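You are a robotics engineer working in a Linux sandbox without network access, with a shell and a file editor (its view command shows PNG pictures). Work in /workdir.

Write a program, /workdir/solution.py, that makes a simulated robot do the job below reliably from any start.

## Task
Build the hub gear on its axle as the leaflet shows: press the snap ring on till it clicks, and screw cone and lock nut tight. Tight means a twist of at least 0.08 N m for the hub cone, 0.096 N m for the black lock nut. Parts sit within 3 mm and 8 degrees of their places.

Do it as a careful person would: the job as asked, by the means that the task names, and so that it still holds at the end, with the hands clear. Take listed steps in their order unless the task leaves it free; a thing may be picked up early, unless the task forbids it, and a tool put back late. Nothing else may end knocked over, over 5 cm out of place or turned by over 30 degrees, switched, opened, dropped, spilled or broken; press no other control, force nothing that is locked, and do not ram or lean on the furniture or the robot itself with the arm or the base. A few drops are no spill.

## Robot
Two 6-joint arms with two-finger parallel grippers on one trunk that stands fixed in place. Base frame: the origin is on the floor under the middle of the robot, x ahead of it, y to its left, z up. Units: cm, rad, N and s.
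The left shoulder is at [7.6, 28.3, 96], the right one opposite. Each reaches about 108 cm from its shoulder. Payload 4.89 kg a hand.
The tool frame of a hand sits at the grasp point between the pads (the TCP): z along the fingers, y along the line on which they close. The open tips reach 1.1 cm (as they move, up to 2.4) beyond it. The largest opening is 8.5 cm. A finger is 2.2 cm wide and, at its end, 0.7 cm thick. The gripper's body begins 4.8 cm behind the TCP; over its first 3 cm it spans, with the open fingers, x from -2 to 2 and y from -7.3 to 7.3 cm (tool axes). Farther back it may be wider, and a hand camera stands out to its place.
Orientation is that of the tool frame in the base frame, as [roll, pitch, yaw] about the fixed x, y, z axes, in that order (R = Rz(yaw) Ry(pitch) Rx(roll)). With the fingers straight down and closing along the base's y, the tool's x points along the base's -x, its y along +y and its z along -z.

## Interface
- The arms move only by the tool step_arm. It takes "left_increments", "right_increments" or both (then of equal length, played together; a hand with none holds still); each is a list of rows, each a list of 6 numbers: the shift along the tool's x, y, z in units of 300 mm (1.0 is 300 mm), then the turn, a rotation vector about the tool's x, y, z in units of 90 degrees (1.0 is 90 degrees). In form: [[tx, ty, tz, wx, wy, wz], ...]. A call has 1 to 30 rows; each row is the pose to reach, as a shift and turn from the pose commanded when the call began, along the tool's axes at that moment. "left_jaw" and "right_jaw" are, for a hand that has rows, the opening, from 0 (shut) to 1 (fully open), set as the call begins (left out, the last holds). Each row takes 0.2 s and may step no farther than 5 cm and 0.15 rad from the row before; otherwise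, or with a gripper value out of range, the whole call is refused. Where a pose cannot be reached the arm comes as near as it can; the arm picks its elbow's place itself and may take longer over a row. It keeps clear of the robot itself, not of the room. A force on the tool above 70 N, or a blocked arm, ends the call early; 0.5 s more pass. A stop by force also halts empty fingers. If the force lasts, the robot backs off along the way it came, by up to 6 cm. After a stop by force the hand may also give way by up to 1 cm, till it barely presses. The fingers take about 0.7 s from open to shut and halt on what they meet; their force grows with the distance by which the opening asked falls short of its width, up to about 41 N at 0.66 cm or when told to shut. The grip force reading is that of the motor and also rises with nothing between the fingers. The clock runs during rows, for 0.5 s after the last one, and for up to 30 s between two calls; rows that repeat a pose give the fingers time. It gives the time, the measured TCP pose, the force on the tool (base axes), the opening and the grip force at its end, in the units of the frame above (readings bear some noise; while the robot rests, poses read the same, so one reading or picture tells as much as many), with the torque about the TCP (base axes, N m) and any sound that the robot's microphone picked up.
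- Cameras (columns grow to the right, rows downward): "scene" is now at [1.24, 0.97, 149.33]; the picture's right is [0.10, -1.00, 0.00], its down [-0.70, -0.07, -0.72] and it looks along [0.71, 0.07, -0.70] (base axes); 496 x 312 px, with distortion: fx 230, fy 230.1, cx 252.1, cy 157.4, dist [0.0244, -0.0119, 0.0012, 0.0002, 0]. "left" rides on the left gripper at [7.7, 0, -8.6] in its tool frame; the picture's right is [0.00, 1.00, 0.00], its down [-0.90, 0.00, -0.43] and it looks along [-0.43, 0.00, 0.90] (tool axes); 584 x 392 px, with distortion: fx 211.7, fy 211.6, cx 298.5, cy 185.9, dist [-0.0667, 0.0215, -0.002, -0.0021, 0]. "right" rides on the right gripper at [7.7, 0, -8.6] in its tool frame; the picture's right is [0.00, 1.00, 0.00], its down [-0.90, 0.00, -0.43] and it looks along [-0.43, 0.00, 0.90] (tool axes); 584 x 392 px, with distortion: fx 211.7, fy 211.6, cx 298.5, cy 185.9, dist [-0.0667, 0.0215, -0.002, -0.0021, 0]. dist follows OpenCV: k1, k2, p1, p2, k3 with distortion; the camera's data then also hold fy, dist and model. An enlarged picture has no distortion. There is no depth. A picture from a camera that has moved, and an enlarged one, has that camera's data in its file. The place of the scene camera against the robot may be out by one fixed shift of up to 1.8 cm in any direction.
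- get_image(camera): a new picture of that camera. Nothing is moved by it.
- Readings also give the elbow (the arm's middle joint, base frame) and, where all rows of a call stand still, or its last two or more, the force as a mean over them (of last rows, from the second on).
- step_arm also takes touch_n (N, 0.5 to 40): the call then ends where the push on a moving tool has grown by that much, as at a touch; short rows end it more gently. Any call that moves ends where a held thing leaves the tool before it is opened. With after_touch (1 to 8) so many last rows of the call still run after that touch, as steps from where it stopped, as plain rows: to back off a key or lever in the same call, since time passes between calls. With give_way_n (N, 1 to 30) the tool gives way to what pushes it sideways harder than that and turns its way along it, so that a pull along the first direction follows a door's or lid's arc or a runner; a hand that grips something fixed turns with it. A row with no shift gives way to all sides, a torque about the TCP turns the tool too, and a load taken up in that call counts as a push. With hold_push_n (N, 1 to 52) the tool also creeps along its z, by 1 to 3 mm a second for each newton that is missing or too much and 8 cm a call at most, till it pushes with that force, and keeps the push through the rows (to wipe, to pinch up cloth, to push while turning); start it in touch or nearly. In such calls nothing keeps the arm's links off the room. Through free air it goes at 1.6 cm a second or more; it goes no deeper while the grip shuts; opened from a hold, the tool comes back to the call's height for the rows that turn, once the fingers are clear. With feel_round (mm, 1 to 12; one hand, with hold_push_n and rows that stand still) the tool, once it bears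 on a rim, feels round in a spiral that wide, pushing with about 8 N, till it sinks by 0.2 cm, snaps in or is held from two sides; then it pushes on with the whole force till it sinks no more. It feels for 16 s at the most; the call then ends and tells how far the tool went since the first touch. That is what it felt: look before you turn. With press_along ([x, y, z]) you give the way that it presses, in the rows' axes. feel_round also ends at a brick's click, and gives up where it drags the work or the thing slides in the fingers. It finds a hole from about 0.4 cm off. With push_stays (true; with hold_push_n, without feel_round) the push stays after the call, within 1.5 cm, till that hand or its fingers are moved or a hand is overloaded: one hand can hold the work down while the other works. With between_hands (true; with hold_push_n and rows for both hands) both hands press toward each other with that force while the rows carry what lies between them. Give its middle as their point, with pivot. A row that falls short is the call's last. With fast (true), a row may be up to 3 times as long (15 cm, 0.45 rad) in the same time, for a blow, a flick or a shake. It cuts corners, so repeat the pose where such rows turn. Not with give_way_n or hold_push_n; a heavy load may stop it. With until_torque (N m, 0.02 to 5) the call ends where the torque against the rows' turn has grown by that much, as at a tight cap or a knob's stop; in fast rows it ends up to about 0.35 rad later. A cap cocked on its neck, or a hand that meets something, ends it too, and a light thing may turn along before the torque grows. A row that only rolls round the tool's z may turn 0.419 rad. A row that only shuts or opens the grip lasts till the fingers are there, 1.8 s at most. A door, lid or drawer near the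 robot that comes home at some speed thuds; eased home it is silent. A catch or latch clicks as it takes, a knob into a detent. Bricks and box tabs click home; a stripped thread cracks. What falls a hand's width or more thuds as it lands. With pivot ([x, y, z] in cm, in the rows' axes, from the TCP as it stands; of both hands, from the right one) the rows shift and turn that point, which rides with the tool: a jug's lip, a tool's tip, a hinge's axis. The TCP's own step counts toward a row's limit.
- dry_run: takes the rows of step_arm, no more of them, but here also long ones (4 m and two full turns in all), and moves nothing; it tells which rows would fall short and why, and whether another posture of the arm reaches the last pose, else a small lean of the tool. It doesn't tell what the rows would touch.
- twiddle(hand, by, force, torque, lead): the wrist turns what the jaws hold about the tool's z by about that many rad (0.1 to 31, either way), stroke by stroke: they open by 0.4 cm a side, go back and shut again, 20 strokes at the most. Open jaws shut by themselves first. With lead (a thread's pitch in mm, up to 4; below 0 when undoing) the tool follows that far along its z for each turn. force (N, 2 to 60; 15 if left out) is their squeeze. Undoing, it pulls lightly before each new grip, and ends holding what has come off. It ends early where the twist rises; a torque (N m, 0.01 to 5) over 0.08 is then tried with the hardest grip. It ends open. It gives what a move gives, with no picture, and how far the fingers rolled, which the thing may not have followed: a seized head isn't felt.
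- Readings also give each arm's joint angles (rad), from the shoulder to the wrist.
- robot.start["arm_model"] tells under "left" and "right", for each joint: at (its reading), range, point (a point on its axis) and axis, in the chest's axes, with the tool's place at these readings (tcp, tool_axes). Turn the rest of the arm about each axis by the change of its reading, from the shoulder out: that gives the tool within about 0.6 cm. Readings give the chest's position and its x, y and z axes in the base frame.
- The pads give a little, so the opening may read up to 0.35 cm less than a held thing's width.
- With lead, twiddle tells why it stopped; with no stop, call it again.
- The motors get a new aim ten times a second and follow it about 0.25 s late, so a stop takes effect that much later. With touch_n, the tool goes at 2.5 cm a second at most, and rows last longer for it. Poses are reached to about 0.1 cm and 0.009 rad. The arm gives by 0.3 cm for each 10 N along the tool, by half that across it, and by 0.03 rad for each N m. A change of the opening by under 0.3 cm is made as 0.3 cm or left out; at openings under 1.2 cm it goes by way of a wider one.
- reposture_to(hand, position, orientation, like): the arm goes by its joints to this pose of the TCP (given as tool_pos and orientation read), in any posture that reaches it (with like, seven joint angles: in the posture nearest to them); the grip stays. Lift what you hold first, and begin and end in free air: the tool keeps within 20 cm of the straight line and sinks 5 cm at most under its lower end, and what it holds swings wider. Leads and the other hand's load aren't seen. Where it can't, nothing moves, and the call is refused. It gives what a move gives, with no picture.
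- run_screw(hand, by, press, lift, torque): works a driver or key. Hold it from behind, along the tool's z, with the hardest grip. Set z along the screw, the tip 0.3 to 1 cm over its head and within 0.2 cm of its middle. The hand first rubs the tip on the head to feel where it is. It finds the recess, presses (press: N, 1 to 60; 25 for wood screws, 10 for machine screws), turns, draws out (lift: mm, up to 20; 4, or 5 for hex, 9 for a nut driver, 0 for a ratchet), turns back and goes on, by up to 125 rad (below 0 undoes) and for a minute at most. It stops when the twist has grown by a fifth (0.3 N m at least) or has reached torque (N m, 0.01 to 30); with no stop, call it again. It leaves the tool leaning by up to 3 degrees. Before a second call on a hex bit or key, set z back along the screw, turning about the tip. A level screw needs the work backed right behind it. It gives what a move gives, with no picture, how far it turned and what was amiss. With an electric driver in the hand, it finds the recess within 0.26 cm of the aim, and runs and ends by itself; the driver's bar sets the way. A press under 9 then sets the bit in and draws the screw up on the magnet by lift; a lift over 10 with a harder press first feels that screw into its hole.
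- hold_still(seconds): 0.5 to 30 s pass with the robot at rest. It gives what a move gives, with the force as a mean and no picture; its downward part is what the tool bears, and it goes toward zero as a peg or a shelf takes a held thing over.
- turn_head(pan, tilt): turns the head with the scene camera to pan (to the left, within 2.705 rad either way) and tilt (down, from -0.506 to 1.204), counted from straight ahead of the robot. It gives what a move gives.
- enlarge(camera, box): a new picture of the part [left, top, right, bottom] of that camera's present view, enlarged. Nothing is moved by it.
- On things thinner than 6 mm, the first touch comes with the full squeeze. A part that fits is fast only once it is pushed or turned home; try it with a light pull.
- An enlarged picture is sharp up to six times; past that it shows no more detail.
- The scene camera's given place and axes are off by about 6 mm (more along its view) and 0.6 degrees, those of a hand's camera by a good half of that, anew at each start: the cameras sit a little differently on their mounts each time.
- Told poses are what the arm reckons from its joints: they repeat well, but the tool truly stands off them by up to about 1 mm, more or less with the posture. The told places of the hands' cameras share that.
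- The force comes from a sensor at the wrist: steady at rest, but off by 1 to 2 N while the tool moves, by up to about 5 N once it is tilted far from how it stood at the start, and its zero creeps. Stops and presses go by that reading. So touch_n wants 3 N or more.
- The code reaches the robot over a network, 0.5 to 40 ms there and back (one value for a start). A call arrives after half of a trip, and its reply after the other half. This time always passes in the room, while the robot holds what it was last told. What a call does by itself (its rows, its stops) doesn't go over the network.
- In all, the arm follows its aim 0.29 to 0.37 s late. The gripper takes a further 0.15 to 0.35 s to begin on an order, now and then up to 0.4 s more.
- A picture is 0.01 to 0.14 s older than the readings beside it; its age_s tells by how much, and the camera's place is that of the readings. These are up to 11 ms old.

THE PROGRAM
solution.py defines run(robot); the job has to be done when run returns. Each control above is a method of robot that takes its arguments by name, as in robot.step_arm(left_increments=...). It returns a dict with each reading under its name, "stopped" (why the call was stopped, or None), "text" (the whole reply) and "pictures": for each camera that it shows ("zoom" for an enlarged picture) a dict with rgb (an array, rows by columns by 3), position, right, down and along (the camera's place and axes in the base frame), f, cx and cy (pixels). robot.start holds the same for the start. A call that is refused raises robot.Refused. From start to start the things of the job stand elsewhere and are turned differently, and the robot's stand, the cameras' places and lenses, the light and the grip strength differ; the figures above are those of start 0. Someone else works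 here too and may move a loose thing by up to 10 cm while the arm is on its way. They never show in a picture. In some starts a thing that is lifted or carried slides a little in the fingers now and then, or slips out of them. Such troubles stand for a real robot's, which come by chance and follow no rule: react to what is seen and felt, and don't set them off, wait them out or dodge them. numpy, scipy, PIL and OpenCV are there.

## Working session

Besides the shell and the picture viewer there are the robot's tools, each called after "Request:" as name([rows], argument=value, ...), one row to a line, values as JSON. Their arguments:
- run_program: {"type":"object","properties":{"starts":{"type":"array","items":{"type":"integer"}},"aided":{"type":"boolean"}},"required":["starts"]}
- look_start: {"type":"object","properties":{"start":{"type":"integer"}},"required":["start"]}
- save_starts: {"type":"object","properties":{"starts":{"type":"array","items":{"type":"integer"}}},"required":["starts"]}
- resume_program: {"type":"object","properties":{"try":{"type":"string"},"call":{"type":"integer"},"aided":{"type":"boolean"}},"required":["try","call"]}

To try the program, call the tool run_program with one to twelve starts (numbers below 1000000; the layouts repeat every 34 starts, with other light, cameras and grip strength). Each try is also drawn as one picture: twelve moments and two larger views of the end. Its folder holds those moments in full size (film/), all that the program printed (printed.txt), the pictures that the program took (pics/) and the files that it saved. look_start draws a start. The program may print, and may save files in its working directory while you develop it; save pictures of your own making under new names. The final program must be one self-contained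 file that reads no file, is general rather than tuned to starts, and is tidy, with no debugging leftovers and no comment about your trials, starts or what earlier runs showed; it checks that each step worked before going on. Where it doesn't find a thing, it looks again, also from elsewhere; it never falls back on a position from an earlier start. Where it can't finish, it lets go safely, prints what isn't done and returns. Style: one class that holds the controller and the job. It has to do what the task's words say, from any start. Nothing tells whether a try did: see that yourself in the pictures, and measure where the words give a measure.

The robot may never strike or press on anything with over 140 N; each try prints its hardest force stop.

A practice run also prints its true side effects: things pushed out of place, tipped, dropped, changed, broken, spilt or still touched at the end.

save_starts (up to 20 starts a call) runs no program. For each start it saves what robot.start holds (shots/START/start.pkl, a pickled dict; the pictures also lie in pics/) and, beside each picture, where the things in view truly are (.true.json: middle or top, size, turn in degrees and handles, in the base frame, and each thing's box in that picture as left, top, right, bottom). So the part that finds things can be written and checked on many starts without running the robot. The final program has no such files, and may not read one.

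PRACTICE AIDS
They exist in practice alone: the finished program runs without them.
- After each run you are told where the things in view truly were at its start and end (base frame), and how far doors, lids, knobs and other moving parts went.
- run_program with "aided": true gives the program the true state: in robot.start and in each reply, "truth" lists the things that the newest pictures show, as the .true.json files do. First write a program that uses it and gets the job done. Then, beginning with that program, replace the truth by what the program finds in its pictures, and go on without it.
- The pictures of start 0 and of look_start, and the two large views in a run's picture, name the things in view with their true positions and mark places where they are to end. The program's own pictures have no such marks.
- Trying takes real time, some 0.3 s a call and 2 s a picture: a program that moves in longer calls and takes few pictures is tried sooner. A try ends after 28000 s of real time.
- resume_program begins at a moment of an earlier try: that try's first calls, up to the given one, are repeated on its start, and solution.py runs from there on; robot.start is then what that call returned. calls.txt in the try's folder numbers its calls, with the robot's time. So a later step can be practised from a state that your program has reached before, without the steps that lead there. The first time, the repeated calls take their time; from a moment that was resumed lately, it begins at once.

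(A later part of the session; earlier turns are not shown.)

```bash
cd /workdir; cat src/f_motion.py src/g_sight.py
```

```text
# ---------------------------------------------------------------- the robot and the job

class HubBuilder:
    """Controls both arms and builds the hub. A step that did not work raises RuntimeError."""

    def __init__(self, robot):
        self.robot = robot
        self.reading = dict(robot.start)
        self.arm = {hand: self.arm_sizes(robot.start["arm_model"][hand]) for hand in HANDS}
        self.fix = {camera: np.eye(4) for camera in (*HANDS, "scene")}
        self.offset = {camera: np.zeros(3) for camera in (*HANDS, "scene")}
        self.mount = {hand: inverse(self.tool(hand)) @ told_camera(robot.start["pictures"][hand]) for hand in HANDS}
        self.aim = {hand: self.tool(hand) for hand in HANDS}
        self.aim_weight = dict.fromkeys(HANDS, 1)
        self.board = self.stand = self.leaflet = None
        self.where = {}
        self.built = []
        self.missed = []
        self.way = []
        self.held = dict.fromkeys(HANDS)
        self.parked = set()
        self.sounds = ""

    # ------------------------------------------------------------ arms

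    def arm_sizes(self, model):
        points, axis = np.array(model["point"]), np.array(model["axis"][1])
        upper, lower = (np.linalg.norm(np.cross(points[b] - points[a], axis)) for a, b in ((1, 3), (3, 4)))
        wrist = abs((points[6] - points[5]) @ model["axis"][5])
        tool_z = np.array(model["tool_axes"])[2]
        length = (np.array(model["tcp"]) - points[5]) @ tool_z
        return Record(base=points[0] + self.reading["chest position"], span=upper + lower, wrist=wrist,
                      side=(points[5] - points[0]) @ axis, tool=length, roll=model["range"][6][1])

    def posture(self, hand, T):
        """The reach that an arm has to spare at a pose, the roll of its last joint and its two wrist points."""
        arm, z = self.arm[hand], T[:3, 2]
        outer = T[:3, 3] - arm.tool * z - arm.base
        heading = np.arctan2(outer[1], outer[0]) - np.arcsin(arm.side / max(np.hypot(*outer[:2]), 20))
        s, c = np.sin(heading), np.cos(heading)
        link = unit([-z[2] * c, -z[2] * s, z[0] * c + z[1] * s])
        inner = outer - arm.wrist * link
        return Record(spare=arm.span - np.hypot(inner[0] * c + inner[1] * s, inner[2]),
                      roll=np.arctan2(link @ T[:3, 1], -link @ T[:3, 0]), outward=np.array([c, s, 0]),
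                      wrists=arm.base + np.array([outer, inner]))

    def spare(self, hand, *poses):
        """The least reach to spare at these poses; below 0 if one cannot be taken."""
        postures = [self.posture(hand, T) for T in poses]
        return min(p.spare if abs(p.roll) < self.arm[hand].roll - 0.12 else -1.0 for p in postures)

    def tool(self, hand):
        return pose(self.reading[f"{hand}_tool_pos"] + self.offset[hand],
                    Rotation.from_euler("xyz", self.reading[f"{hand}_orientation"]).as_rotvec())

    def opening(self, hand):
        return float(np.clip(self.reading[f"{hand}_gripper_width"], 0, OPEN))

    def force(self, hand):
        return np.array(self.reading[f"{hand}_contact_force"], float)

    def order(self, control, **arguments):
        try:
            reply = getattr(self.robot, control)(**arguments)
        except self.robot.Refused as refusal:
            raise RuntimeError(f"the robot refused a move: {refusal}") from refusal
        self.reading.update(reply)
        self.sounds += reply.get("heard", "")
        return reply

    def follow(self, hand, poses, jaw=None, **options):
        """Leads a hand through poses, one a row; gives the last reply."""
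        self.parked.discard(hand)
        if jaw is not None:
            options[f"{hand}_jaw"] = float(np.clip(jaw / OPEN, 0, 1))
        for first in range(0, len(poses), 30):
            rows = [self.aim[hand], *poses[first:first + 30]]
            steps = [inverse(rows[0]) @ T for T in rows[1:]]
            options[f"{hand}_increments"] = [np.r_[T[:3, 3] / 30, turn_of(T) / (np.pi / 2)].tolist() for T in steps]
            reply = self.order("step_arm", **options)
            self.track_aim(hand, rows, reply["stopped"], {"hold_push_n", "give_way_n"} & set(options))
            if reply["stopped"]:
                break
        return reply

    def track_aim(self, hand, rows, stopped, yielded):
        """Keeps track of the commanded pose, from which the next rows count. Each move ends a little off it."""
        tool, aim = self.tool(hand), rows[-1]
        if stopped:
            self.aim[other(hand)], self.aim_weight[other(hand)] = self.tool(other(hand)), 0
        if stopped and "row's line" in stopped and not yielded:
            between = [blend(a, b, share) for a, b in zip(rows, rows[1:]) for share in np.linspace(0, 1, 20)]
            aim = min(between, key=lambda T: apart(T, tool))
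        elif stopped or yielded or apart(aim, tool) > 0.3 + 0.04 * np.linalg.norm(self.force(hand)):
            aim, self.aim_weight[hand] = tool, 1
        elif apart(rows[0], aim) > 0.5 and np.linalg.norm(self.force(hand)) < 2.5:
            self.aim_weight[hand] = min(self.aim_weight[hand] + 1, 15, 1 + 100 / apart(rows[0], aim))
            aim = blend(aim, tool, 1 / self.aim_weight[hand])
        self.aim[hand] = aim

    def line(self, hand, start, goal, step=3.0):
        """Poses from start to goal that end gently, keep within reach and roll the way the last joint can."""
        rolls = [self.posture(hand, T).roll for T in (start, goal)]
        swing = np.cross(start[:3, 2], goal[:3, 2])
        swing = unit(swing) * np.arctan2(np.linalg.norm(swing), start[:3, 2] @ goal[:3, 2])
        shift = goal[:3, 3] - start[:3, 3]
        turning = np.linalg.norm(swing) + abs(rolls[1] - rolls[0]) + np.linalg.norm(shift[:2]) / 60
        count = int(1.25 * max(np.linalg.norm(shift) / step, turning / 0.13)) + 2
        speeds = np.minimum(1, np.minimum(np.arange(1, count + 1) / 2, np.arange(count, 0, -1) / 3))
        poses = []
        for share in np.cumsum(speeds)[:-1] / speeds.sum():
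            T = placed(pose(turn=swing * share) @ start, start[:3, 3] + shift * share)
            here = self.posture(hand, T)
            T = shifted(T, here.outward * min(here.spare - 0.3, 0))
            poses.append(T @ pose(turn=[0, 0, rolls[0] + (rolls[1] - rolls[0]) * share - here.roll]))
        return poses + [goal]

    def move(self, hand, goal, step=3.0, **options):
        reply = self.follow(hand, self.line(hand, self.aim[hand], goal, step), **options)
        if "held thing" in (reply["stopped"] or "") and not self.held[hand]:
            self.follow(hand, self.line(hand, self.aim[hand], goal, step), **options)

    def set_jaw(self, hand, opening):
        self.follow(hand, [self.aim[hand]], jaw=opening)

    def things(self, without=None):
        """The points of each thing whose place is known."""
        return [apply(self.stand, CLAMP_POINTS), apply(self.stand, AXLE.hull),
                apply(self.board @ self.leaflet, LEAFLET_POINTS), apply(self.board, OTHER_LEAFLET_POINTS),
                apply(self.board, OTHER_KIT_POINTS),
                *(apply(T, PART[name].form.hull) for name, T in self.where.items() if name != without)]

    def obstacles(self, without=None, near=None):
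        """Points on all that a hand must keep clear of, everywhere or while it works near a pose."""
        points = np.vstack([apply(self.board, PEG_POINTS), apply(self.board, EDGE_POINTS),
                            apply(self.stand, FOOT_POINTS), *self.things(without)])
        return points if near is None else points[np.hypot(*(points - near[:3, 3])[:, :2].T) < 30]

    def hand_boxes(self, *openings, load=None):
        blocks = [b for opening in openings for b in finger_blocks(opening)] + HAND_BLOCKS
        if load:
            radius, height = load.part.form.radius, load.part.form.height
            blocks.append((load.pose @ pose([0, 0, height / 2]), np.array([radius, radius, height / 2])))
        return packed(blocks)

    def height_of(self, T, boxes):
        """How far the hand at a pose is above board and bench."""
        corners = apply(inverse(self.board) @ T, boxes.corners)
        return (corners[:, 2] - ground(corners, 0.05)).min()

    def clearance(self, T, boxes, points):
        """How far the hand at a pose is from the points and from board and bench."""
        near = apply(inverse(T), points)
        near = near[((near > boxes.corners.min(0) - 3) & (near < boxes.corners.max(0) + 3)).all(1)]
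        return min(gap_to(boxes, near), self.height_of(T, boxes))

    def is_free(self, hand, poses, boxes, points, margin):
        for T in poses:
            wrists = self.posture(hand, T).wrists
            low = apply(inverse(self.board), wrists[wrists[:, 2] < BENCH_HEIGHT + 7.5])
            if (self.clearance(T, boxes, points) < margin or (low[:, 0] > BENCH_AREA[0] - 7).any()
                    or np.linalg.norm(points[:, None] - wrists, axis=2).min() < 7.0):
                return False
        return True

    def travel(self, hand, goal, jaw=None):
        """Brings a hand to a pose through free air, by the lowest way that is clear."""
        self.park(other(hand))
        poses = self.route(hand, goal, jaw or self.opening(hand))
        reply = self.follow(hand, poses, jaw=jaw)
        if "held thing" in (reply["stopped"] or ""):
            raise RuntimeError("it slipped out of the fingers")
        if reply["stopped"] or np.linalg.norm(self.tool(hand)[:3, 3] - goal[:3, 3]) > 1.0:
            raise RuntimeError(f"the {hand} hand did not get where it was sent")

    def route(self, hand, goal, opening):
        """Rows to a goal that keep their distance from all things, also while the fingers move."""
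        start, points, load = self.aim[hand], self.obstacles(), self.held[hand]
        early = self.hand_boxes(*np.linspace(self.opening(hand), opening, 4), load=load)
        late = self.hand_boxes(opening, load=load)
        ends = [(T, self.clearance(T, boxes, points) - 0.1) for T, boxes in ((start, early), (goal, late))]
        routes = [[]]
        for height, line in ((0, None), (6, None), (10, None), (10, -3), (14, -3), (18, None), (19, -3), (23, -8)):
            a, b = (self.drawn_back(hand, T, max(height + self.board[2, 3], start[2, 3], goal[2, 3]), line)
                    for T in (start, goal))
            turning = [self.drawn_back(hand, placed(T, at[:3, 3]), at[2, 3]) for T, at in ((a, b), (b, a))]
            routes += [[b], [a], [a, b], *([a, T, b] for T in turning)]
        routes = [route for route in routes if not route or self.spare(hand, *route) > 0]
        for margin, growth, wait in ((1.5, 0.3, 0), (0.6, 0.1, 9), (0.25, 0, 9)):
            for route in routes:
                stops, poses = [start, *route, goal], [start] * wait
                poses += [T for a, b in zip(stops, stops[1:]) if apart(a, b) > 0.01 for T in self.line(hand, a, b)]
                if all(self.is_free(hand, [T], early if k < 9 else late, points,
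                                    min(margin, *(gap + growth * np.linalg.norm((T - E)[:3, 3]) for E, gap in ends)))
                       for k, T in enumerate(poses)):
                    return poses + [goal]
        raise RuntimeError(f"there is no free way for the {hand} hand")

    def drawn_back(self, hand, T, height, line=None):
        """A pose raised to a height, brought before a line on the board and into the arm's reach."""
        T = shifted(T, UP * (height - T[2, 3]))
        if line is not None:
            T = shifted(T, self.board[:3, 0] * min(line - apply(inverse(self.board), T[:3, 3])[0], 0))
        here = self.posture(hand, T)
        return shifted(T, here.outward * min(here.spare - 1.0, 0))

    def park(self, hand):
        """Takes a hand up and out to its own side."""
        if hand in self.parked:
            return
        start, side = self.aim[hand], np.sign(self.arm[hand].base[1])
        goal = placed(facing(0), self.arm[hand].base + [46, 6 * side, 10])
        stops = [start, self.drawn_back(hand, start, max(start[2, 3], goal[2, 3] - 9)), goal]
        self.follow(hand, [T for a, b in zip(stops, stops[1:]) for T in self.line(hand, a, b, 4.0)])
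        self.parked.add(hand)

    # ------------------------------------------------------------ looking

    def camera_pose(self, hand, T):
        return T @ self.mount[hand] @ self.fix[hand]

    def enlarged(self, camera, where, point, radius):
        """An enlarged view, by a camera at that pose, of what lies within radius of a point."""
        lens = self.robot.start["pictures"][camera]
        size = np.array(lens["rgb"].shape[1::-1], float)
        x, y, depth = apply(inverse(where), point)
        flat = np.array([x, y]) / depth
        half = size / 2 * np.clip(2 * lens["f"] * radius * (1 + 0.6 * flat @ flat) / depth / size[1], 1 / 6, 1)
        middle = lens["f"] * flat * (1 + lens["dist"][0] * min(flat @ flat, 1)) + [lens["cx"], lens["cy"]]
        middle = np.clip(middle, half, size - half)
        box = np.rint([*(middle - half), *(middle + half)]).astype(int).tolist()
        picture = self.order("enlarge", camera=camera, box=box)["pictures"]["zoom"]
        return make_view(picture, self.fix[camera], self.offset[camera])

    def look(self, hand, point, radius):
        view = self.enlarged(hand, self.camera_pose(hand, self.tool(hand)), point, radius)
        blind_fingers(view, self.tool(hand), self.opening(hand))
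        return view

    def find_board(self):
        """Finds the board and its leaflet roughly, with the head's camera."""
        for pan in (self.reading["head pan, tilt"][0], 0.0, 0.35, -0.35):
            self.order("turn_head", pan=pan, tilt=0.7)
            picture = self.order("get_image", camera="scene")["pictures"]["scene"]
            view = make_view(picture, self.fix["scene"], self.offset["scene"])
            hits = [hit for x, y in grid(55, 111, -56, 56, 14.1) for yaw in np.radians(np.arange(-33, 34, 3))
                    for hit in slide(view, BOARD, pose([x, y, BENCH_HEIGHT + BOARD_THICKNESS], UP * yaw), 20)]
            slack = [5, 5, 0, 0, 0, 0.1]
            board = best(settle([view], BOARD, T, slack, reaches=WIDE) for _, T in ranked(hits)[:12])[1]
            view = self.enlarged("scene", view.camera, apply(board, [6, 0, 8]), 30)
            score, self.board = settle([view], BOARD, board, slack, reaches=WIDE)
            leaflet = best(settle([view], LEAFLET, self.board @ pose([0, y, 0]), [2, 5, 0.5, 0, 0, 0.05], reaches=WIDE)
                           for y in range(-12, 13))[1]
            self.note("board", view, BOARD, self.board, score, (inverse(self.board) @ leaflet)[:3, 3])
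            if score > 0.35:
                self.stand = self.board
                self.leaflet = inverse(self.board) @ leaflet
                self.leaflet[:3, 3] = min(self.leaflet[0, 3], 0), self.leaflet[1, 3], 0
                return
        raise RuntimeError("the board with the kit is not in sight")

    def close_in(self, hand):
        """Corrects the board's pose by the parts on their pegs, seen from well above."""
        side = np.sign(self.arm[hand].base[1])
        for x, distance in ((-6, 34), (-9, 38), (-3, 31)):
            point = apply(self.board, [x, 19 * side, 0])
            self.view_from(hand, point, UP - 0.25 * self.board[:3, 0], distance, yaw_of(self.board))
            view = self.look(hand, point, 13)
            score, board = 0, self.board
            for span in (7, 2):
                score, board = best(locate([view], PEGGED, pose(point, UP * yaw) @ shifted(board, -point),
                                           [2, 2, 1, 0, 0, 0.05], span) for yaw in np.linspace(-0.06, 0.06, 7))
            self.note("close", view, PEGGED, board, score, (inverse(self.board) @ board)[:3, 3])
            if score > 0.4:
                self.board = self.stand = board
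                return
        raise RuntimeError("the parts are not on their pegs")

    def map_bench(self):
        """Finds the board and sets both hand cameras by it; gives their views."""
        for hand in HANDS:
            self.park(hand)
        self.find_board()
        self.close_in("right")
        views = self.survey("right")
        self.board = self.stand = self.calibrate("right", views)
        more = self.survey("left")
        self.offset["left"] = (self.board - self.calibrate("left", more))[:3, 3]
        self.aim["left"] = shifted(self.aim["left"], self.offset["left"])
        for view in more:
            view.camera = shifted(view.camera, self.offset["left"])
        return views + more

    def view_from(self, hand, point, toward, distance, heading=None, lean=None):
        """Moves an empty hand so that its camera sees a point from about that direction and distance."""
        points, boxes, now = self.obstacles(), self.hand_boxes(OPEN, 3.0), self.tool(hand)
        roll = self.posture(hand, now).roll
        inward = unit((self.arm[hand].base - point) * [1, 1, 0])
        choices = []
        for turn in np.radians(np.arange(-180, 180, 20)):
            for tilt in (-0.4, -0.2, 0, 0.2, 0.4, 0.6):
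                T = facing(turn, -tilt)
                camera = self.camera_pose(hand, T)
                for farther, aslant in ((0, 0), (4, 0), (0, 0.25), (9, 0), (4, 0.25), (4, 0.5), (9, 0.5), (14, 0.3)):
                    direction = unit(unit(toward) + aslant * inward)
                    x, y, depth = -direction @ camera[:3, :3]
                    if abs(x) > 0.5 * depth or not -0.6 * depth < y < (0.3 * depth - 0.8 * abs(x)):
                        continue
                    goal = shifted(T, point + direction * (distance + farther) - camera[:3, 3])
                    wish = (abs(self.posture(hand, goal).roll - roll) if heading is None
                            else 6 * abs(wrap(turn - heading)))
                    wish += abs(tilt) if lean is None else 8 * abs(tilt + lean)
                    choices.append((wish + 0.3 * farther + 8 * aslant + abs(x), len(choices), goal))
        for _, _, goal in sorted(choices):
            if (self.spare(hand, goal) > 0.8 and goal[2, 3] > self.board[2, 3] + 6
                    and self.is_free(hand, [goal], boxes, points, 2.5)):
                return self.travel(hand, goal, jaw=OPEN)
        raise RuntimeError(f"the {hand} camera cannot get a view")

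    def survey(self, hand):
        """Views of a hand's half of the board, some with the hand turned and leaning."""
        side, views, mounts = np.sign(self.arm[hand].base[1]), [], []
        spots = [(x, y * side, 0, None) for k, y in enumerate((30, 18, 6)) for x in (-11.5, -1.5, 8.5)[::(-1) ** k]]
        spots += [(x, y * side, heading * side, lean) for x, y, heading, lean in (
            (-7, 12, -0.5, 0.3), (-8, 20, -1.5, 0), (-7, 14, 0, -0.4), (-8, 22, 1.2, 0.2), (-7, 13, 1.8, 0), (-7, 18, 2.6, -0.4))]
        for x, y, heading, lean in spots:
            point = apply(self.board, [x, y, 0])
            camera = self.camera_pose(hand, facing(heading, lean or 0))
            try:
                if lean is None:
                    self.view_from(hand, point, UP, 24, yaw_of(self.board))
                else:
                    self.view_from(hand, point, 0.15 * camera[:3, 1] - camera[:3, 2], 17, heading, lean)
            except RuntimeError:
                continue
            views.append(self.look(hand, point, 7))
            mounts.append(inverse(self.tool(hand)) @ views[-1].told)
        if views:
            mean = np.mean(mounts, axis=0)
            self.mount[hand] = pose(mean[:3, 3], turn_of(mean))
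        return views

    def calibrate(self, hand, views):
        """Finds how a hand's camera sits on its mount, from the parts on their pegs; gives the board's pose."""
        seen = []
        for view in views:
            for p in LANDMARKS:
                top = UP * p.form.height
                if in_sight(view, project(view, apply(self.board @ p.home, [top])))[0]:
                    score, T = locate([view], p.form, self.board @ p.home, [0.3, 0.3, 0.5, 0, 0, 0], 1.5)
                    if score > 0.45:
                        seen.append((view, apply(p.home, top), project(view, apply(T, top))))
        if len(seen) < 10:
            raise RuntimeError(f"the {hand} camera does not show the parts on their pegs")

        def board(x):
            return nudge(self.board, [*x[6:9], 0, 0, x[9]])

        def misses(x):
            rows = [pixels(view, apply(inverse(view.told @ pose(x[:3], x[3:6])) @ board(x), point)) - uv
                    for view, point, uv in seen]
            return np.r_[np.ravel(rows), x[:3] / 1.2, x[3:6] / 0.016,
                         (board(x)[2, 3] - BENCH_HEIGHT - BOARD_THICKNESS) / 0.15]

        result = least_squares(misses, np.zeros(10), loss="soft_l1")
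        x = result.x
        self.log("calibrated", hand, x, len(seen), result.fun.std(), np.abs(result.fun).max())
        self.fix[hand] = pose(x[:3], x[3:6])
        for view in views:
            view.camera = view.told @ self.fix[hand]
            blind_fingers(view, *view.hand)
        return board(x)


    # ------------------------------------------------------------ finding parts

    def nearest_hand(self, point):
        return min(HANDS, key=lambda hand: np.linalg.norm(point - self.arm[hand].base) + 5 * (hand in self.parked))

    def take_stock(self, views):
        """Notes where the parts lie; those that have left their pegs are told apart, the large ones first."""
        self.where = {p.name: self.board @ p.home for p in LANDMARKS}
        for names in (LOOSE[:4], LOOSE[4:]):
            chart = unlike_wood(views, self.board, self.things())
            options = [[recognise(views, self.board, form, spot) for spot in spots_in(chart, form.radius, 5)]
                       + [(0.2, None)] for form in (PART[name].form for name in names)]
            choices = [choice for choice in product(*options)
                       if all(np.linalg.norm((a - b)[:2, 3]) > 1.7
                              for a, b in combinations([T for _, T in choice if T is not None], 2))]
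            choice = max(choices, key=lambda pairs: sum(score for score, _ in pairs))
            self.where.update({name: T for name, (_, T) in zip(names, choice) if T is not None})
            for name, (score, T) in zip(names, choice): self.log("stock", name, score, T is not None and ((inverse(self.board) @ T)[:3, 3], np.degrees(lean_of(T))))

    def views_of(self, spots, directions, distance, radius):
        """Views of spots on the board from directions, both in its frame, as far as the arms can get them."""
        views = []
        for spot, direction in product(spots, directions):
            point = apply(self.board, [*spot, ground(spot) + 0.6])
            hand = self.nearest_hand(point)
            try:
                self.view_from(hand, point, self.board[:3, :3] @ direction, distance)
            except RuntimeError:
                continue
            views.append(self.look(hand, point, radius))
        return views

    def spot_of(self, part, T):
        """Where on the board the middle of a part at a pose is."""
        return apply(inverse(self.board) @ T, UP * part.form.height / 2)[:2]

    def is_another(self, part, T):
        """Whether a pose found for a part lies largely within, or right under, other parts."""
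        inside = np.zeros(len(part.form.hull), bool)
        for name in set(self.where) - {part.name}:
            points, tubes = apply(inverse(self.where[name]) @ T, part.form.hull)[:, None], PART[name].form.tubes
            radii = np.linalg.norm(points[..., :2] - tubes[:, 4:6], axis=2)
            inside |= ((radii > tubes[:, 0] - 0.15) & (radii < tubes[:, 1] + 0.15)
                       & (points[..., 2] > tubes[:, 2] - 1.0) & (points[..., 2] < tubes[:, 3] - 0.05)).any(1)
        return inside.mean() > 0.35

    def identify(self, part, views, spot):
        """How well a part shows at a spot, and its pose; other parts and wooden pegs do not count."""
        for view in views:
            view.screens = [(PART[name].form, T) for name, T in self.where.items()
                            if np.linalg.norm(self.spot_of(PART[name], T) - spot) < 6]
        score, T = recognise(views, self.board, part.form, spot)
        covered = np.linalg.norm(CELLS - self.spot_of(part, T), axis=2) < part.form.radius
        wooden = score < 0.45 and (unlike_wood(views, self.board, [])[covered] < 0.3).sum() > 0.75 * covered.sum()
        return 0.0 if wooden or self.is_another(part, T) else score, T

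    def likely_spots(self, part, area):
        """Looks over an area of the bench; gives the spots where a part may lie, by its tint or by its outline."""
        spots = sorted(grid(*np.clip(area, [-12, -12, -36, -36], [11, 11, 30, 30]), 14), key=lambda spot: spot[1])
        views = self.views_of(spots, [UP], 27, 9)
        tinted, outlined = spots_in(unlike_wood(views, self.board, self.things()), part.form.radius, 6), []
        hits = [hit for view, spin in product(views, spins(part.form, 3)) for hit in slide(
            view, part.form, placed(spin, on_plane(view, view.size / 2, self.board[2, 3] + 0.8)), 280, count=4)]
        for _, T in ranked(hits):
            spot = self.spot_of(part, T)
            if not self.is_another(part, T) and all(np.linalg.norm(spot - old) > 1 for old in tinted + outlined):
                outlined.append(spot)
        found = [pair for spots, count in ((tinted, 3), (outlined[:6], 2))
                 for pair in ranked(self.identify(part, views, spot) for spot in spots)[:count]]
        self.log("candidates", [(round(score, 2), self.spot_of(part, T).round(1).tolist()) for score, T in found])
        return [self.spot_of(part, T) for score, T in found if score > 0.18]

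    def find(self, part):
        """Looks closely at a part where it was; if it is not there, along its way and then all over the bench."""
        last = self.where.pop(part.name, self.way[0] if self.way else self.board @ part.home)
        x, y = np.transpose([self.spot_of(part, T) for T in (last, *self.way)])
        score, T = 0.0, None
        for area in (None, (x.min() - 5, x.max() + 5, y.min() - 4, y.max() + 4), BENCH_AREA):
            for spot in self.likely_spots(part, area) if area else [self.spot_of(part, last)]:
                if score < 0.45 - 2 * part.form.wire:
                    views = self.views_of([spot], [[0.2, 0, 1], [-0.35, 0.5, 1], [-0.35, -0.5, 1]], 17,
                                          part.form.radius + 1.4)
                    found = self.identify(part, views, spot)
                    for view in views: self.note("find " + part.name, view, part.form, found[1], found[0], (inverse(self.board) @ found[1])[:3, 3], np.degrees(lean_of(found[1])))
                    score, T = best([(score, T), found])
            if score > (0.35 if area else 0.45) - 2 * part.form.wire:
                self.where[part.name] = T
                return
        raise RuntimeError(f"the {part.name} is not to be found")

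    def find_stand(self):
        """Looks whether the stand has slid, and if so moves along all that is known to be on it."""
        point, views = apply(self.stand, UP * 6), []
        hand = self.nearest_hand(point)
        for side in (-0.3, 0.3):
            self.view_from(hand, point, self.board[:3, :3] @ [-0.2, side, 1], 25)
            views.append(self.look(hand, point, 7))
            views[-1].screens = self.stack("axle")
        score, T = best(locate(views, STAND, self.stand @ pose(turn=UP * yaw), [2, 2, 0, 0, 0, 0.2], 4.0)
                        for yaw in np.linspace(-0.3, 0.3, 9))
        for view in views: self.note("stand", view, STAND, T, score, (T - self.stand)[:3, 3], np.degrees(yaw_of(inverse(self.stand) @ T)))
        if score > 0.35 and apart(T, self.stand) > 0.35:
            carried = [name for name, known in self.where.items() if self.on_stand(known)]
            self.where.update({name: T @ inverse(self.stand) @ self.where[name] for name in carried})
            self.stand = T

    def find_neighbours(self, part):
        """Looks anew at the loose parts near this one, in case one has been moved into the way."""
        for name in set(LOOSE) & set(self.where) - {part.name, *self.built}:
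            if np.linalg.norm((self.where[name] - self.where[part.name])[:3, 3]) < 15:
                self.find(PART[name])
```

```bash
cd /workdir; sed -n 1,290p src/h_job.py
```

```text
    # ------------------------------------------------------------ planning a grip

    def seat_poses(self, part):
        """The poses in which a part may end."""
        guide = self.stand if part.guide == "axle" else self.where[part.guide]
        with_carrier = part.guide == "planet carrier" or part.name == "clutch"
        yaw = yaw_of(self.where["planet carrier"] if with_carrier else self.stand)
        base = pose([*guide[:2, 3], self.stand[2, 3]], UP * yaw)
        count = part.form.fold if part.form.fold > 1 or part.name == "snap ring" else 24
        return [base @ part.seat @ pose(turn=UP * 2 * np.pi * k / count) for k in range(count)]

    def over_axle(self, T, gap):
        """A part's pose raised till its underside is that far over the axle's end."""
        return shifted(T, UP * (self.stand[2, 3] + AXLE_TOP + gap - T[2, 3]))

    def on_stand(self, T):
        x, y, z = apply(inverse(self.stand), T[:3, 3])
        return np.hypot(x, y) < 3.5 and z > 3

    def way_out(self, T, tool):
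        """The shift that lifts a part clear, as nearly upward as the pads' faces allow."""
        height = self.over_axle(T, 1.5)[2, 3] - T[2, 3] if self.on_stand(T) else 3.5
        return unit(UP - tool[2, 1] * tool[:3, 1]) * height

    def let_go_height(self, tool_at_seat, boxes, points):
        """How far above its seat a part must be let go for the hand to stay clear."""
        lowest = np.inf
        for rise in (9, 7, 5.5, 4.5, 3.5, 3, 2.5, 2.1, 1.8, 1.5, 1.3, 1.1, 0.9, 0.7, 0.55, 0.4, 0.3, 0.2, 0.1, 0):
            if self.clearance(shifted(tool_at_seat, UP * rise), boxes, points) < 0.07:
                break
            lowest = rise
        return lowest

    def best_seat(self, hand, part, grip, seats, drop_at, limit=np.inf):
        """Of (cost, seat) pairs the one that suits a grip best, if it costs less than the limit; else the seat is None."""
        chosen = None
        for cost, seat in seats:
            put = seat @ grip
            least = self.spare(hand, put, self.over_axle(seat, 1.6) @ grip)
            cost += 0.15 * abs(self.posture(hand, put).roll) + 0.3 * max(3.0 - least, 0) + max(1.8 - least, 0)
            if least > 0.1 and cost < limit:
                drop = drop_at(tuple(put.round(3).flat))
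                cost += drop * (0.5 if part.guide == "axle" else 1.5)
                if drop < 2.6 and cost < limit:
                    limit, chosen = cost, seat
        return limit, chosen

    def drops(self, part):
        """Gives let_go_height for a part as a function of the hand's pose, written as a flat tuple."""
        boxes, points = self.hand_boxes(part.width + 0.4), self.obstacles(part.name, self.stand)
        return cache(lambda put: self.let_go_height(np.reshape(put, (4, 4)), boxes, points))

    def tried(self, T):
        """A cost for a pose of the hand that is like those that have failed on this part."""
        return sum(max(3 - 0.4 * apart(T, failed), 0) for failed in self.missed)

    def plan(self, part, grips, seats, play=0.9):
        """The best hand and grip for a part, with the best of the seats if there are any; None if none will do.

        The fingers come down opened by play more than the grip's width."""
        lying = self.where[part.name]
        poses = [T for T in (lying, flipped(part.form, lying)) if T[2, 2] > -0.7] if part.reversible else [lying]
        points, drop_at = self.obstacles(part.name, lying), self.drops(part)
        boxes = {width: self.hand_boxes(width + play, width + 0.3) for width in {way[1] for way in grips}}
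        chosen, lowest = None, np.inf
        for (cost, width, grip), T, hand in product(sorted(grips, key=lambda way: way[0]), poses, HANDS):
            take, seat = T @ grip, None
            cost += 0.3 * (hand in self.parked) + 3 * (1 + take[2, 2])
            if cost >= lowest or take[2, 2] > -0.3 or abs(take[2, 1]) > 0.6:
                continue
            approach = [shifted(take, share * self.way_out(T, take)) for share in (0, 0.15, 0.4, 1)]
            cost += 0.15 * abs(self.posture(hand, take).roll) + self.tried(take)
            if cost >= lowest or self.spare(hand, take, approach[-1]) < 0.25:
                continue
            gap = self.clearance(take, boxes[width], points)
            cost += 5 * max(0.25 - gap, 0)
            if gap < -0.03 or cost >= lowest or not self.is_free(hand, approach, boxes[width], points, min(gap, 0.1) - 0.02):
                continue
            if seats:
                cost, seat = self.best_seat(hand, part, grip, [(cost, S) for S in seats], drop_at, lowest)
            if cost < lowest:
                chosen, lowest = Record(hand=hand, lying=T, width=width, play=play, grip=grip, seat=seat), cost
                chosen.info = 'cost %.1f gap %.2f' % (cost, gap) + (' drop %.1f spare %.1f' % (drop_at(tuple((seat @ grip).round(3).flat)), self.spare(hand, seat @ grip, self.over_axle(seat, 1.6) @ grip)) if seats else '') #dev
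        if chosen: self.log('PLAN', part.name, chosen.hand, 'lean %.0f' % (180 - np.degrees(lean_of(chosen.grip))), chosen.info)
        return chosen

    def seat_in_reach(self, hand, wish):
        """The seat for a part as it now sits in the fingers: the one wished for, unless another suits far better."""
        load = self.held[hand]
        seats = [(min(apart(wish, T), 1.5), T) for T in self.seat_poses(load.part)]
        seat = self.best_seat(hand, load.part, inverse(load.pose), seats, self.drops(load.part))[1]
        if seat is None:
            raise RuntimeError(f"the {load.part.name} cannot be brought onto the axle in this grip")
        return seat

    # ------------------------------------------------------------ taking and fitting a part

    def take(self, part, plan):
        """Picks a part up, after a last look at it."""
        hand, form, T = plan.hand, part.form, plan.lying
        out = self.way_out(T, T @ plan.grip)
        self.missed.append(T @ plan.grip)
        self.travel(hand, shifted(T @ plan.grip, out), jaw=min(plan.width + 2.5, OPEN))
        view = self.look(hand, apply(T, UP * form.height / 2), form.radius + 0.6)
        view.screens = self.stack() if self.on_stand(T) else []
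        score, T = locate([view], form, T, [0.3, 0.3, 0, 0, 0, 0.05 * bool(form.fold)])
        self.note("pre " + part.name, view, form, T, score, (T - plan.lying)[:3, 3])
        if score < 0.35 - 2 * form.wire:
            raise RuntimeError(f"the {part.name} is not where it was")
        self.where[part.name], take = T, T @ plan.grip
        flat = self.height_of(take, self.hand_boxes(plan.width)) < 0.12
        self.move(hand, shifted(take, 0.75 * out), jaw=plan.width + plan.play)
        self.move(hand, take, step=0.5, touch_n=6)
        self.log("down", (inverse(take) @ self.tool(hand))[:3, 3], self.force(hand), flat)
        if np.linalg.norm((self.tool(hand) - take)[:3, 3]) > 0.3:
            raise RuntimeError(f"something is in the way of the {part.name}")
        if flat:
            self.rest_tips(hand, take, plan.width)
        self.set_jaw(hand, plan.width - 0.45)
        self.log("pinch", self.opening(hand), self.reading[f"{hand}_grip_force"], self.force(hand))
        if self.squeezes(hand) and not flat:
            self.set_jaw(hand, 0)
        self.log("grip", self.opening(hand), self.reading[f"{hand}_grip_force"], self.force(hand))
        if not self.squeezes(hand) or abs(self.opening(hand) - plan.width) > 0.3:
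            raise RuntimeError(f"the {part.name} is not gripped as meant")
        self.held[hand] = Record(part=part, width=plan.width, pose=inverse(self.tool(hand)) @ T)
        self.way = [self.where.pop(part.name)]
        self.move(hand, shifted(take, out), step=0.8)
        self.see_held(hand)
        self.missed.pop()

    def rest_tips(self, hand, take, width):
        """Rests the fingertips lightly on the board; any higher, their rounded ends would ride over a thin part."""
        down = shifted(take, -UP * (self.height_of(take, self.hand_boxes(width)) + 0.13))
        self.move(hand, down, step=0.05)

    def stack(self, without=None):
        """The shapes and poses of the axle and what is on it."""
        return [(AXLE, self.stand)] * (without != "axle") + [(PART[name].form, self.where[name])
                                                             for name in self.built if name != without]

    def squeezes(self, hand):
        return self.reading[f"{hand}_grip_force"] > 6

    def holds(self, hand):
        load = self.held[hand]
        return bool(load) and self.squeezes(hand) and self.opening(hand) > 0.5 * load.width

    def see_held(self, hand):
        """Sees how a part sits between the pads, where it may have slid and tipped."""
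        load = self.held[hand]
        if not self.holds(hand):
            raise RuntimeError(f"the {load.part.name} slipped out of the fingers")
        form, tool = load.part.form, self.tool(hand)
        view = self.look(hand, apply(tool @ load.pose, UP * form.height / 2), form.radius + 0.5)
        view.camera = facing(0) @ inverse(tool) @ view.camera
        guess, slack = facing(0) @ load.pose, [0.3, 0.3, 0.2, 0.03, 0.1, 0.1 * bool(form.fold)]
        spins = [guess @ pose(turn=UP * turn) for turn in ((0, -0.13, 0.13) if form.fold > 1 else (0,))]
        score, T = best(locate([view], form, start, [0.3, 0.3, 0.02, 0, 0, slack[5]], 0.25) for start in spins)
        if not form.wire:
            score, T = settle([view], form, T, slack)
        slid = best(locate([view], form, nudge(start, [0, 0, z, 0, tip, 0], form.height / 2), slack, 0.6)
                    for start, z, tip in product(spins if score < 0.45 else [T], (-0.3, 0, 0.3), np.arange(-2, 3) * 0.15))
        if slid[0] > score + 0.1 + form.wire:
            score, T = slid
        T = kept_in_range(view, form, T, guess)
        self.note("held " + load.part.name, view, form, T, score, (T - guess)[:3, 3], np.degrees(turn_of(T @ inverse(guess))), self.truth(load.part))
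        if score < 0.3:
            raise RuntimeError(f"the {load.part.name} sits badly in the fingers")
        load.pose = inverse(facing(0)) @ T

    def see_guide(self, hand, seat):
        """Looks past a held part at what it is to go onto, and notes where that stands."""
        load = self.held[hand]
        guide = load.part.guide
        form, T = (AXLE, self.stand) if guide == "axle" else (PART[guide].form, self.where[guide])
        middle = apply(T, UP * (form.height - 1.0))
        above = self.over_axle(seat, 1.6) @ inverse(load.pose)
        points, boxes = self.obstacles(near=seat), self.hand_boxes(self.opening(hand), load=load)
        choices = [(-9.0, above)]
        for distance in (0, 1.5, 3, 4.5, 6):
            for offset in around(distance, np.arange(12 if distance else 1) * np.pi / 6):
                goal = shifted(above, [*offset, 0])
                if self.spare(hand, goal) < 0.3 or not self.is_free(hand, [goal], boxes, points, 0.5):
                    continue
                camera = self.camera_pose(hand, goal)
                trial = Record(f=100.0, centre=np.array([130.0, 85.0]), size=np.array([260, 170]), camera=camera,
                               blind=np.zeros((170, 260), np.uint8), screens=[(load.part.form, goal @ load.pose)])
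                blind_fingers(trial, goal, self.opening(hand))
                relative = inverse(camera) @ T
                share = len(outline(trial, form, relative)[0]) / len(seen_edges(form, inverse(relative)[:3, 3]))
                slant = np.arccos(unit(camera[:3, 3] - middle)[2])
                choices.append((4 * share - abs(slant - 0.3) - 0.03 * distance, goal))
        self.travel(hand, best(choices)[1])
        self.see_held(hand)
        view = self.look(hand, middle, max(form.radius + 0.6, 1.8))
        view.screens = self.stack(guide) + [(load.part.form, self.tool(hand) @ load.pose)]
        yaws = (0, -0.15, 0.15) if form.fold else (0,)
        score, found = best(locate([view], form, T @ pose(turn=UP * yaw), [0.2, 0.2, 0.03, 0, 0, 0.1 * bool(form.fold)])
                            for yaw in yaws)
        self.note("guide " + guide, view, form, found, score, (found - T)[:3, 3], np.degrees(yaw_of(inverse(T) @ found)))
        if score < 0.3:
            raise RuntimeError(f"the {guide} is not where it was")
        found[2, 3] = T[2, 3]
        if guide == "axle":
            self.stand = found
        else:
            self.where[guide] = found

    def rise(self, hand, seat):
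        """How far a held part is above its seat."""
        return (self.tool(hand) @ self.held[hand].pose - seat)[2, 3]

    def sink(self, hand, seat, start, end, ledges, **options):
        """Lowers a held part between two heights over its seat, slowly where it may catch."""
        heights = [start]
        while heights[-1] > end:
            nearest = min(abs(heights[-1] - ledge - 0.1) for ledge in (*ledges, end))
            heights.append(max(heights[-1] - (0.15 if nearest < 0.45 else 0.45), end))
        rows = [shifted(seat, UP * height) @ inverse(self.held[hand].pose) for height in heights]
        return self.follow(hand, self.line(hand, self.aim[hand], rows[0], 0.5) + rows, **options)

    def fit_on(self, hand, seat):
        """Lowers a held part as far as the fingers can follow it; gives its seat."""
        part = self.held[hand].part
        top = AXLE_TOP - part.seat[2, 3]
        on_axle = part.form.tubes[0, 0] < 0.6 and not part.seat[:2, 3].any()
        ledges = [height for height in (top * on_axle, part.catch) if height]
        for attempt, offset in enumerate([(0, 0), (0, 0), (0, 0), (0.13, 0), (-0.13, 0), (0, 0), (0, 0.13), (0, -0.13)]):
            if attempt in (0, 2, 5):
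                seat = self.seat_in_reach(hand, seat)
                self.see_guide(hand, seat)
                seat = self.seat_in_reach(hand, seat)
                self.move(hand, self.over_axle(seat, 1.2) @ inverse(self.held[hand].pose))
                drop = self.drops(part)(tuple((seat @ inverse(self.held[hand].pose)).round(3).flat)) + 0.04
            aim = shifted(seat, [*offset, 0])
            self.sink(hand, aim, self.rise(hand, seat), drop, ledges, touch_n=6)
            self.log("  sunk", self.rise(hand, seat), drop, ledges, (self.tool(hand) @ self.held[hand].pose - aim)[:2, 3], self.force(hand), self.truth(part))
            before = np.inf
            while drop + 0.15 < self.rise(hand, seat) < before - 0.2:
                before = self.rise(hand, seat)
                self.sink(hand, aim, before, drop, [*ledges, before], touch_n=10, give_way_n=3)
                self.log("  pushed", self.rise(hand, seat), (self.tool(hand) @ self.held[hand].pose - aim)[:2, 3], self.force(hand), self.truth(part))
            if not self.holds(hand):
                raise RuntimeError(f"the {part.name} slipped out of the fingers")
            if self.rise(hand, seat) < max(drop + 0.2, min(ledges) - 0.4):
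                return seat
            self.note("stuck", self.look(hand, (self.tool(hand) @ self.held[hand].pose)[:3, 3], 3), part.form, self.tool(hand) @ self.held[hand].pose, 0)
            lift = top + 1.6 - self.rise(hand, seat) if attempt in (1, 4, 7) else 0.6
            self.move(hand, shifted(self.aim[hand], UP * lift), step=0.8)
        raise RuntimeError(f"the {part.name} does not go on")

    def let_go(self, hand, lift):
        """Opens the fingers a little and draws them straight up."""
        self.set_jaw(hand, self.opening(hand) + 0.45)
        self.held[hand] = None
        self.move(hand, shifted(self.aim[hand], UP * lift), step=1.2)

    def way_off_axle(self, hand):
        return max(self.stand[2, 3] + AXLE_TOP + 4.0 - self.aim[hand][2, 3], 0.5)

    def is_seated(self, hand, part, seat, play):
        """Looks from two sides whether a part sits level on the axle, at most by play above its seat."""
        self.where[part.name] = shifted(seat, UP * max(self.where.get(part.name, seat)[2, 3] - seat[2, 3], 0))
        form, middle = part.form, apply(seat, UP * part.form.height)
        side, views = np.arctan2(*(self.camera_pose(hand, self.aim[hand])[:2, 3] - middle[:2])[::-1]), []
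        side = np.pi + np.clip(wrap(side - np.pi), -1.0, 1.0)
        for x, y in (around(0.3, [side + 0.5])[0], around(0.75, [side - 0.5])[0]):
            self.view_from(hand, middle, [x, y, 1], 15)
            views.append(self.look(hand, middle, form.radius + 1.0))
            views[-1].screens = self.stack(part.name)
        keyed, enough = form.fold in (1, 4) and not form.wire, 0.39 - 1.5 * form.wire
        score, T = best(locate(views, form, seat @ spin, [0.2, 0.2, 0.1, 0, 0, 0.2 * bool(form.fold)])
                        for spin in spins(form, 48 // form.fold if keyed else 1))
        fits = [locate(views, form, shifted(seat, UP * z) @ spin, [0.3, 0.3, 0.4, 0.15, 0.15, 0.2],
                       0.4 if score > enough else 3.0) for z, spin in product((0, 0.3, 0.6, 1.0, 1.6), spins(form, 3))]
        amiss = best([(score + 0.1 + form.wire, None), *(found for found in fits if not self.is_another(part, found[1]))])
        if amiss[1] is not None:
            score, T = amiss
        for view in views: self.note("after " + part.name, view, form, T, score, (T - seat)[:3, 3], np.degrees(turn_of(inverse(seat) @ T)), self.truth(part))
        if score < enough:
            del self.where[part.name]
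            return False
        self.where[part.name], miss = T, (T - seat)[:3, 3]
        askew = keyed and abs(wrap(yaw_of(inverse(seat) @ T), 2 * np.pi / form.fold)) > 0.11
        return np.hypot(*miss[:2]) < 0.3 and -0.4 < miss[2] < play and lean_of(T) < 0.12 and not askew

    def free_spots(self, radius):
        """Spots on the board with room for a part of this radius, or with the most room that there is."""
        spots = grid(-10.5, 4.2, -29, 28, 1.0)
```

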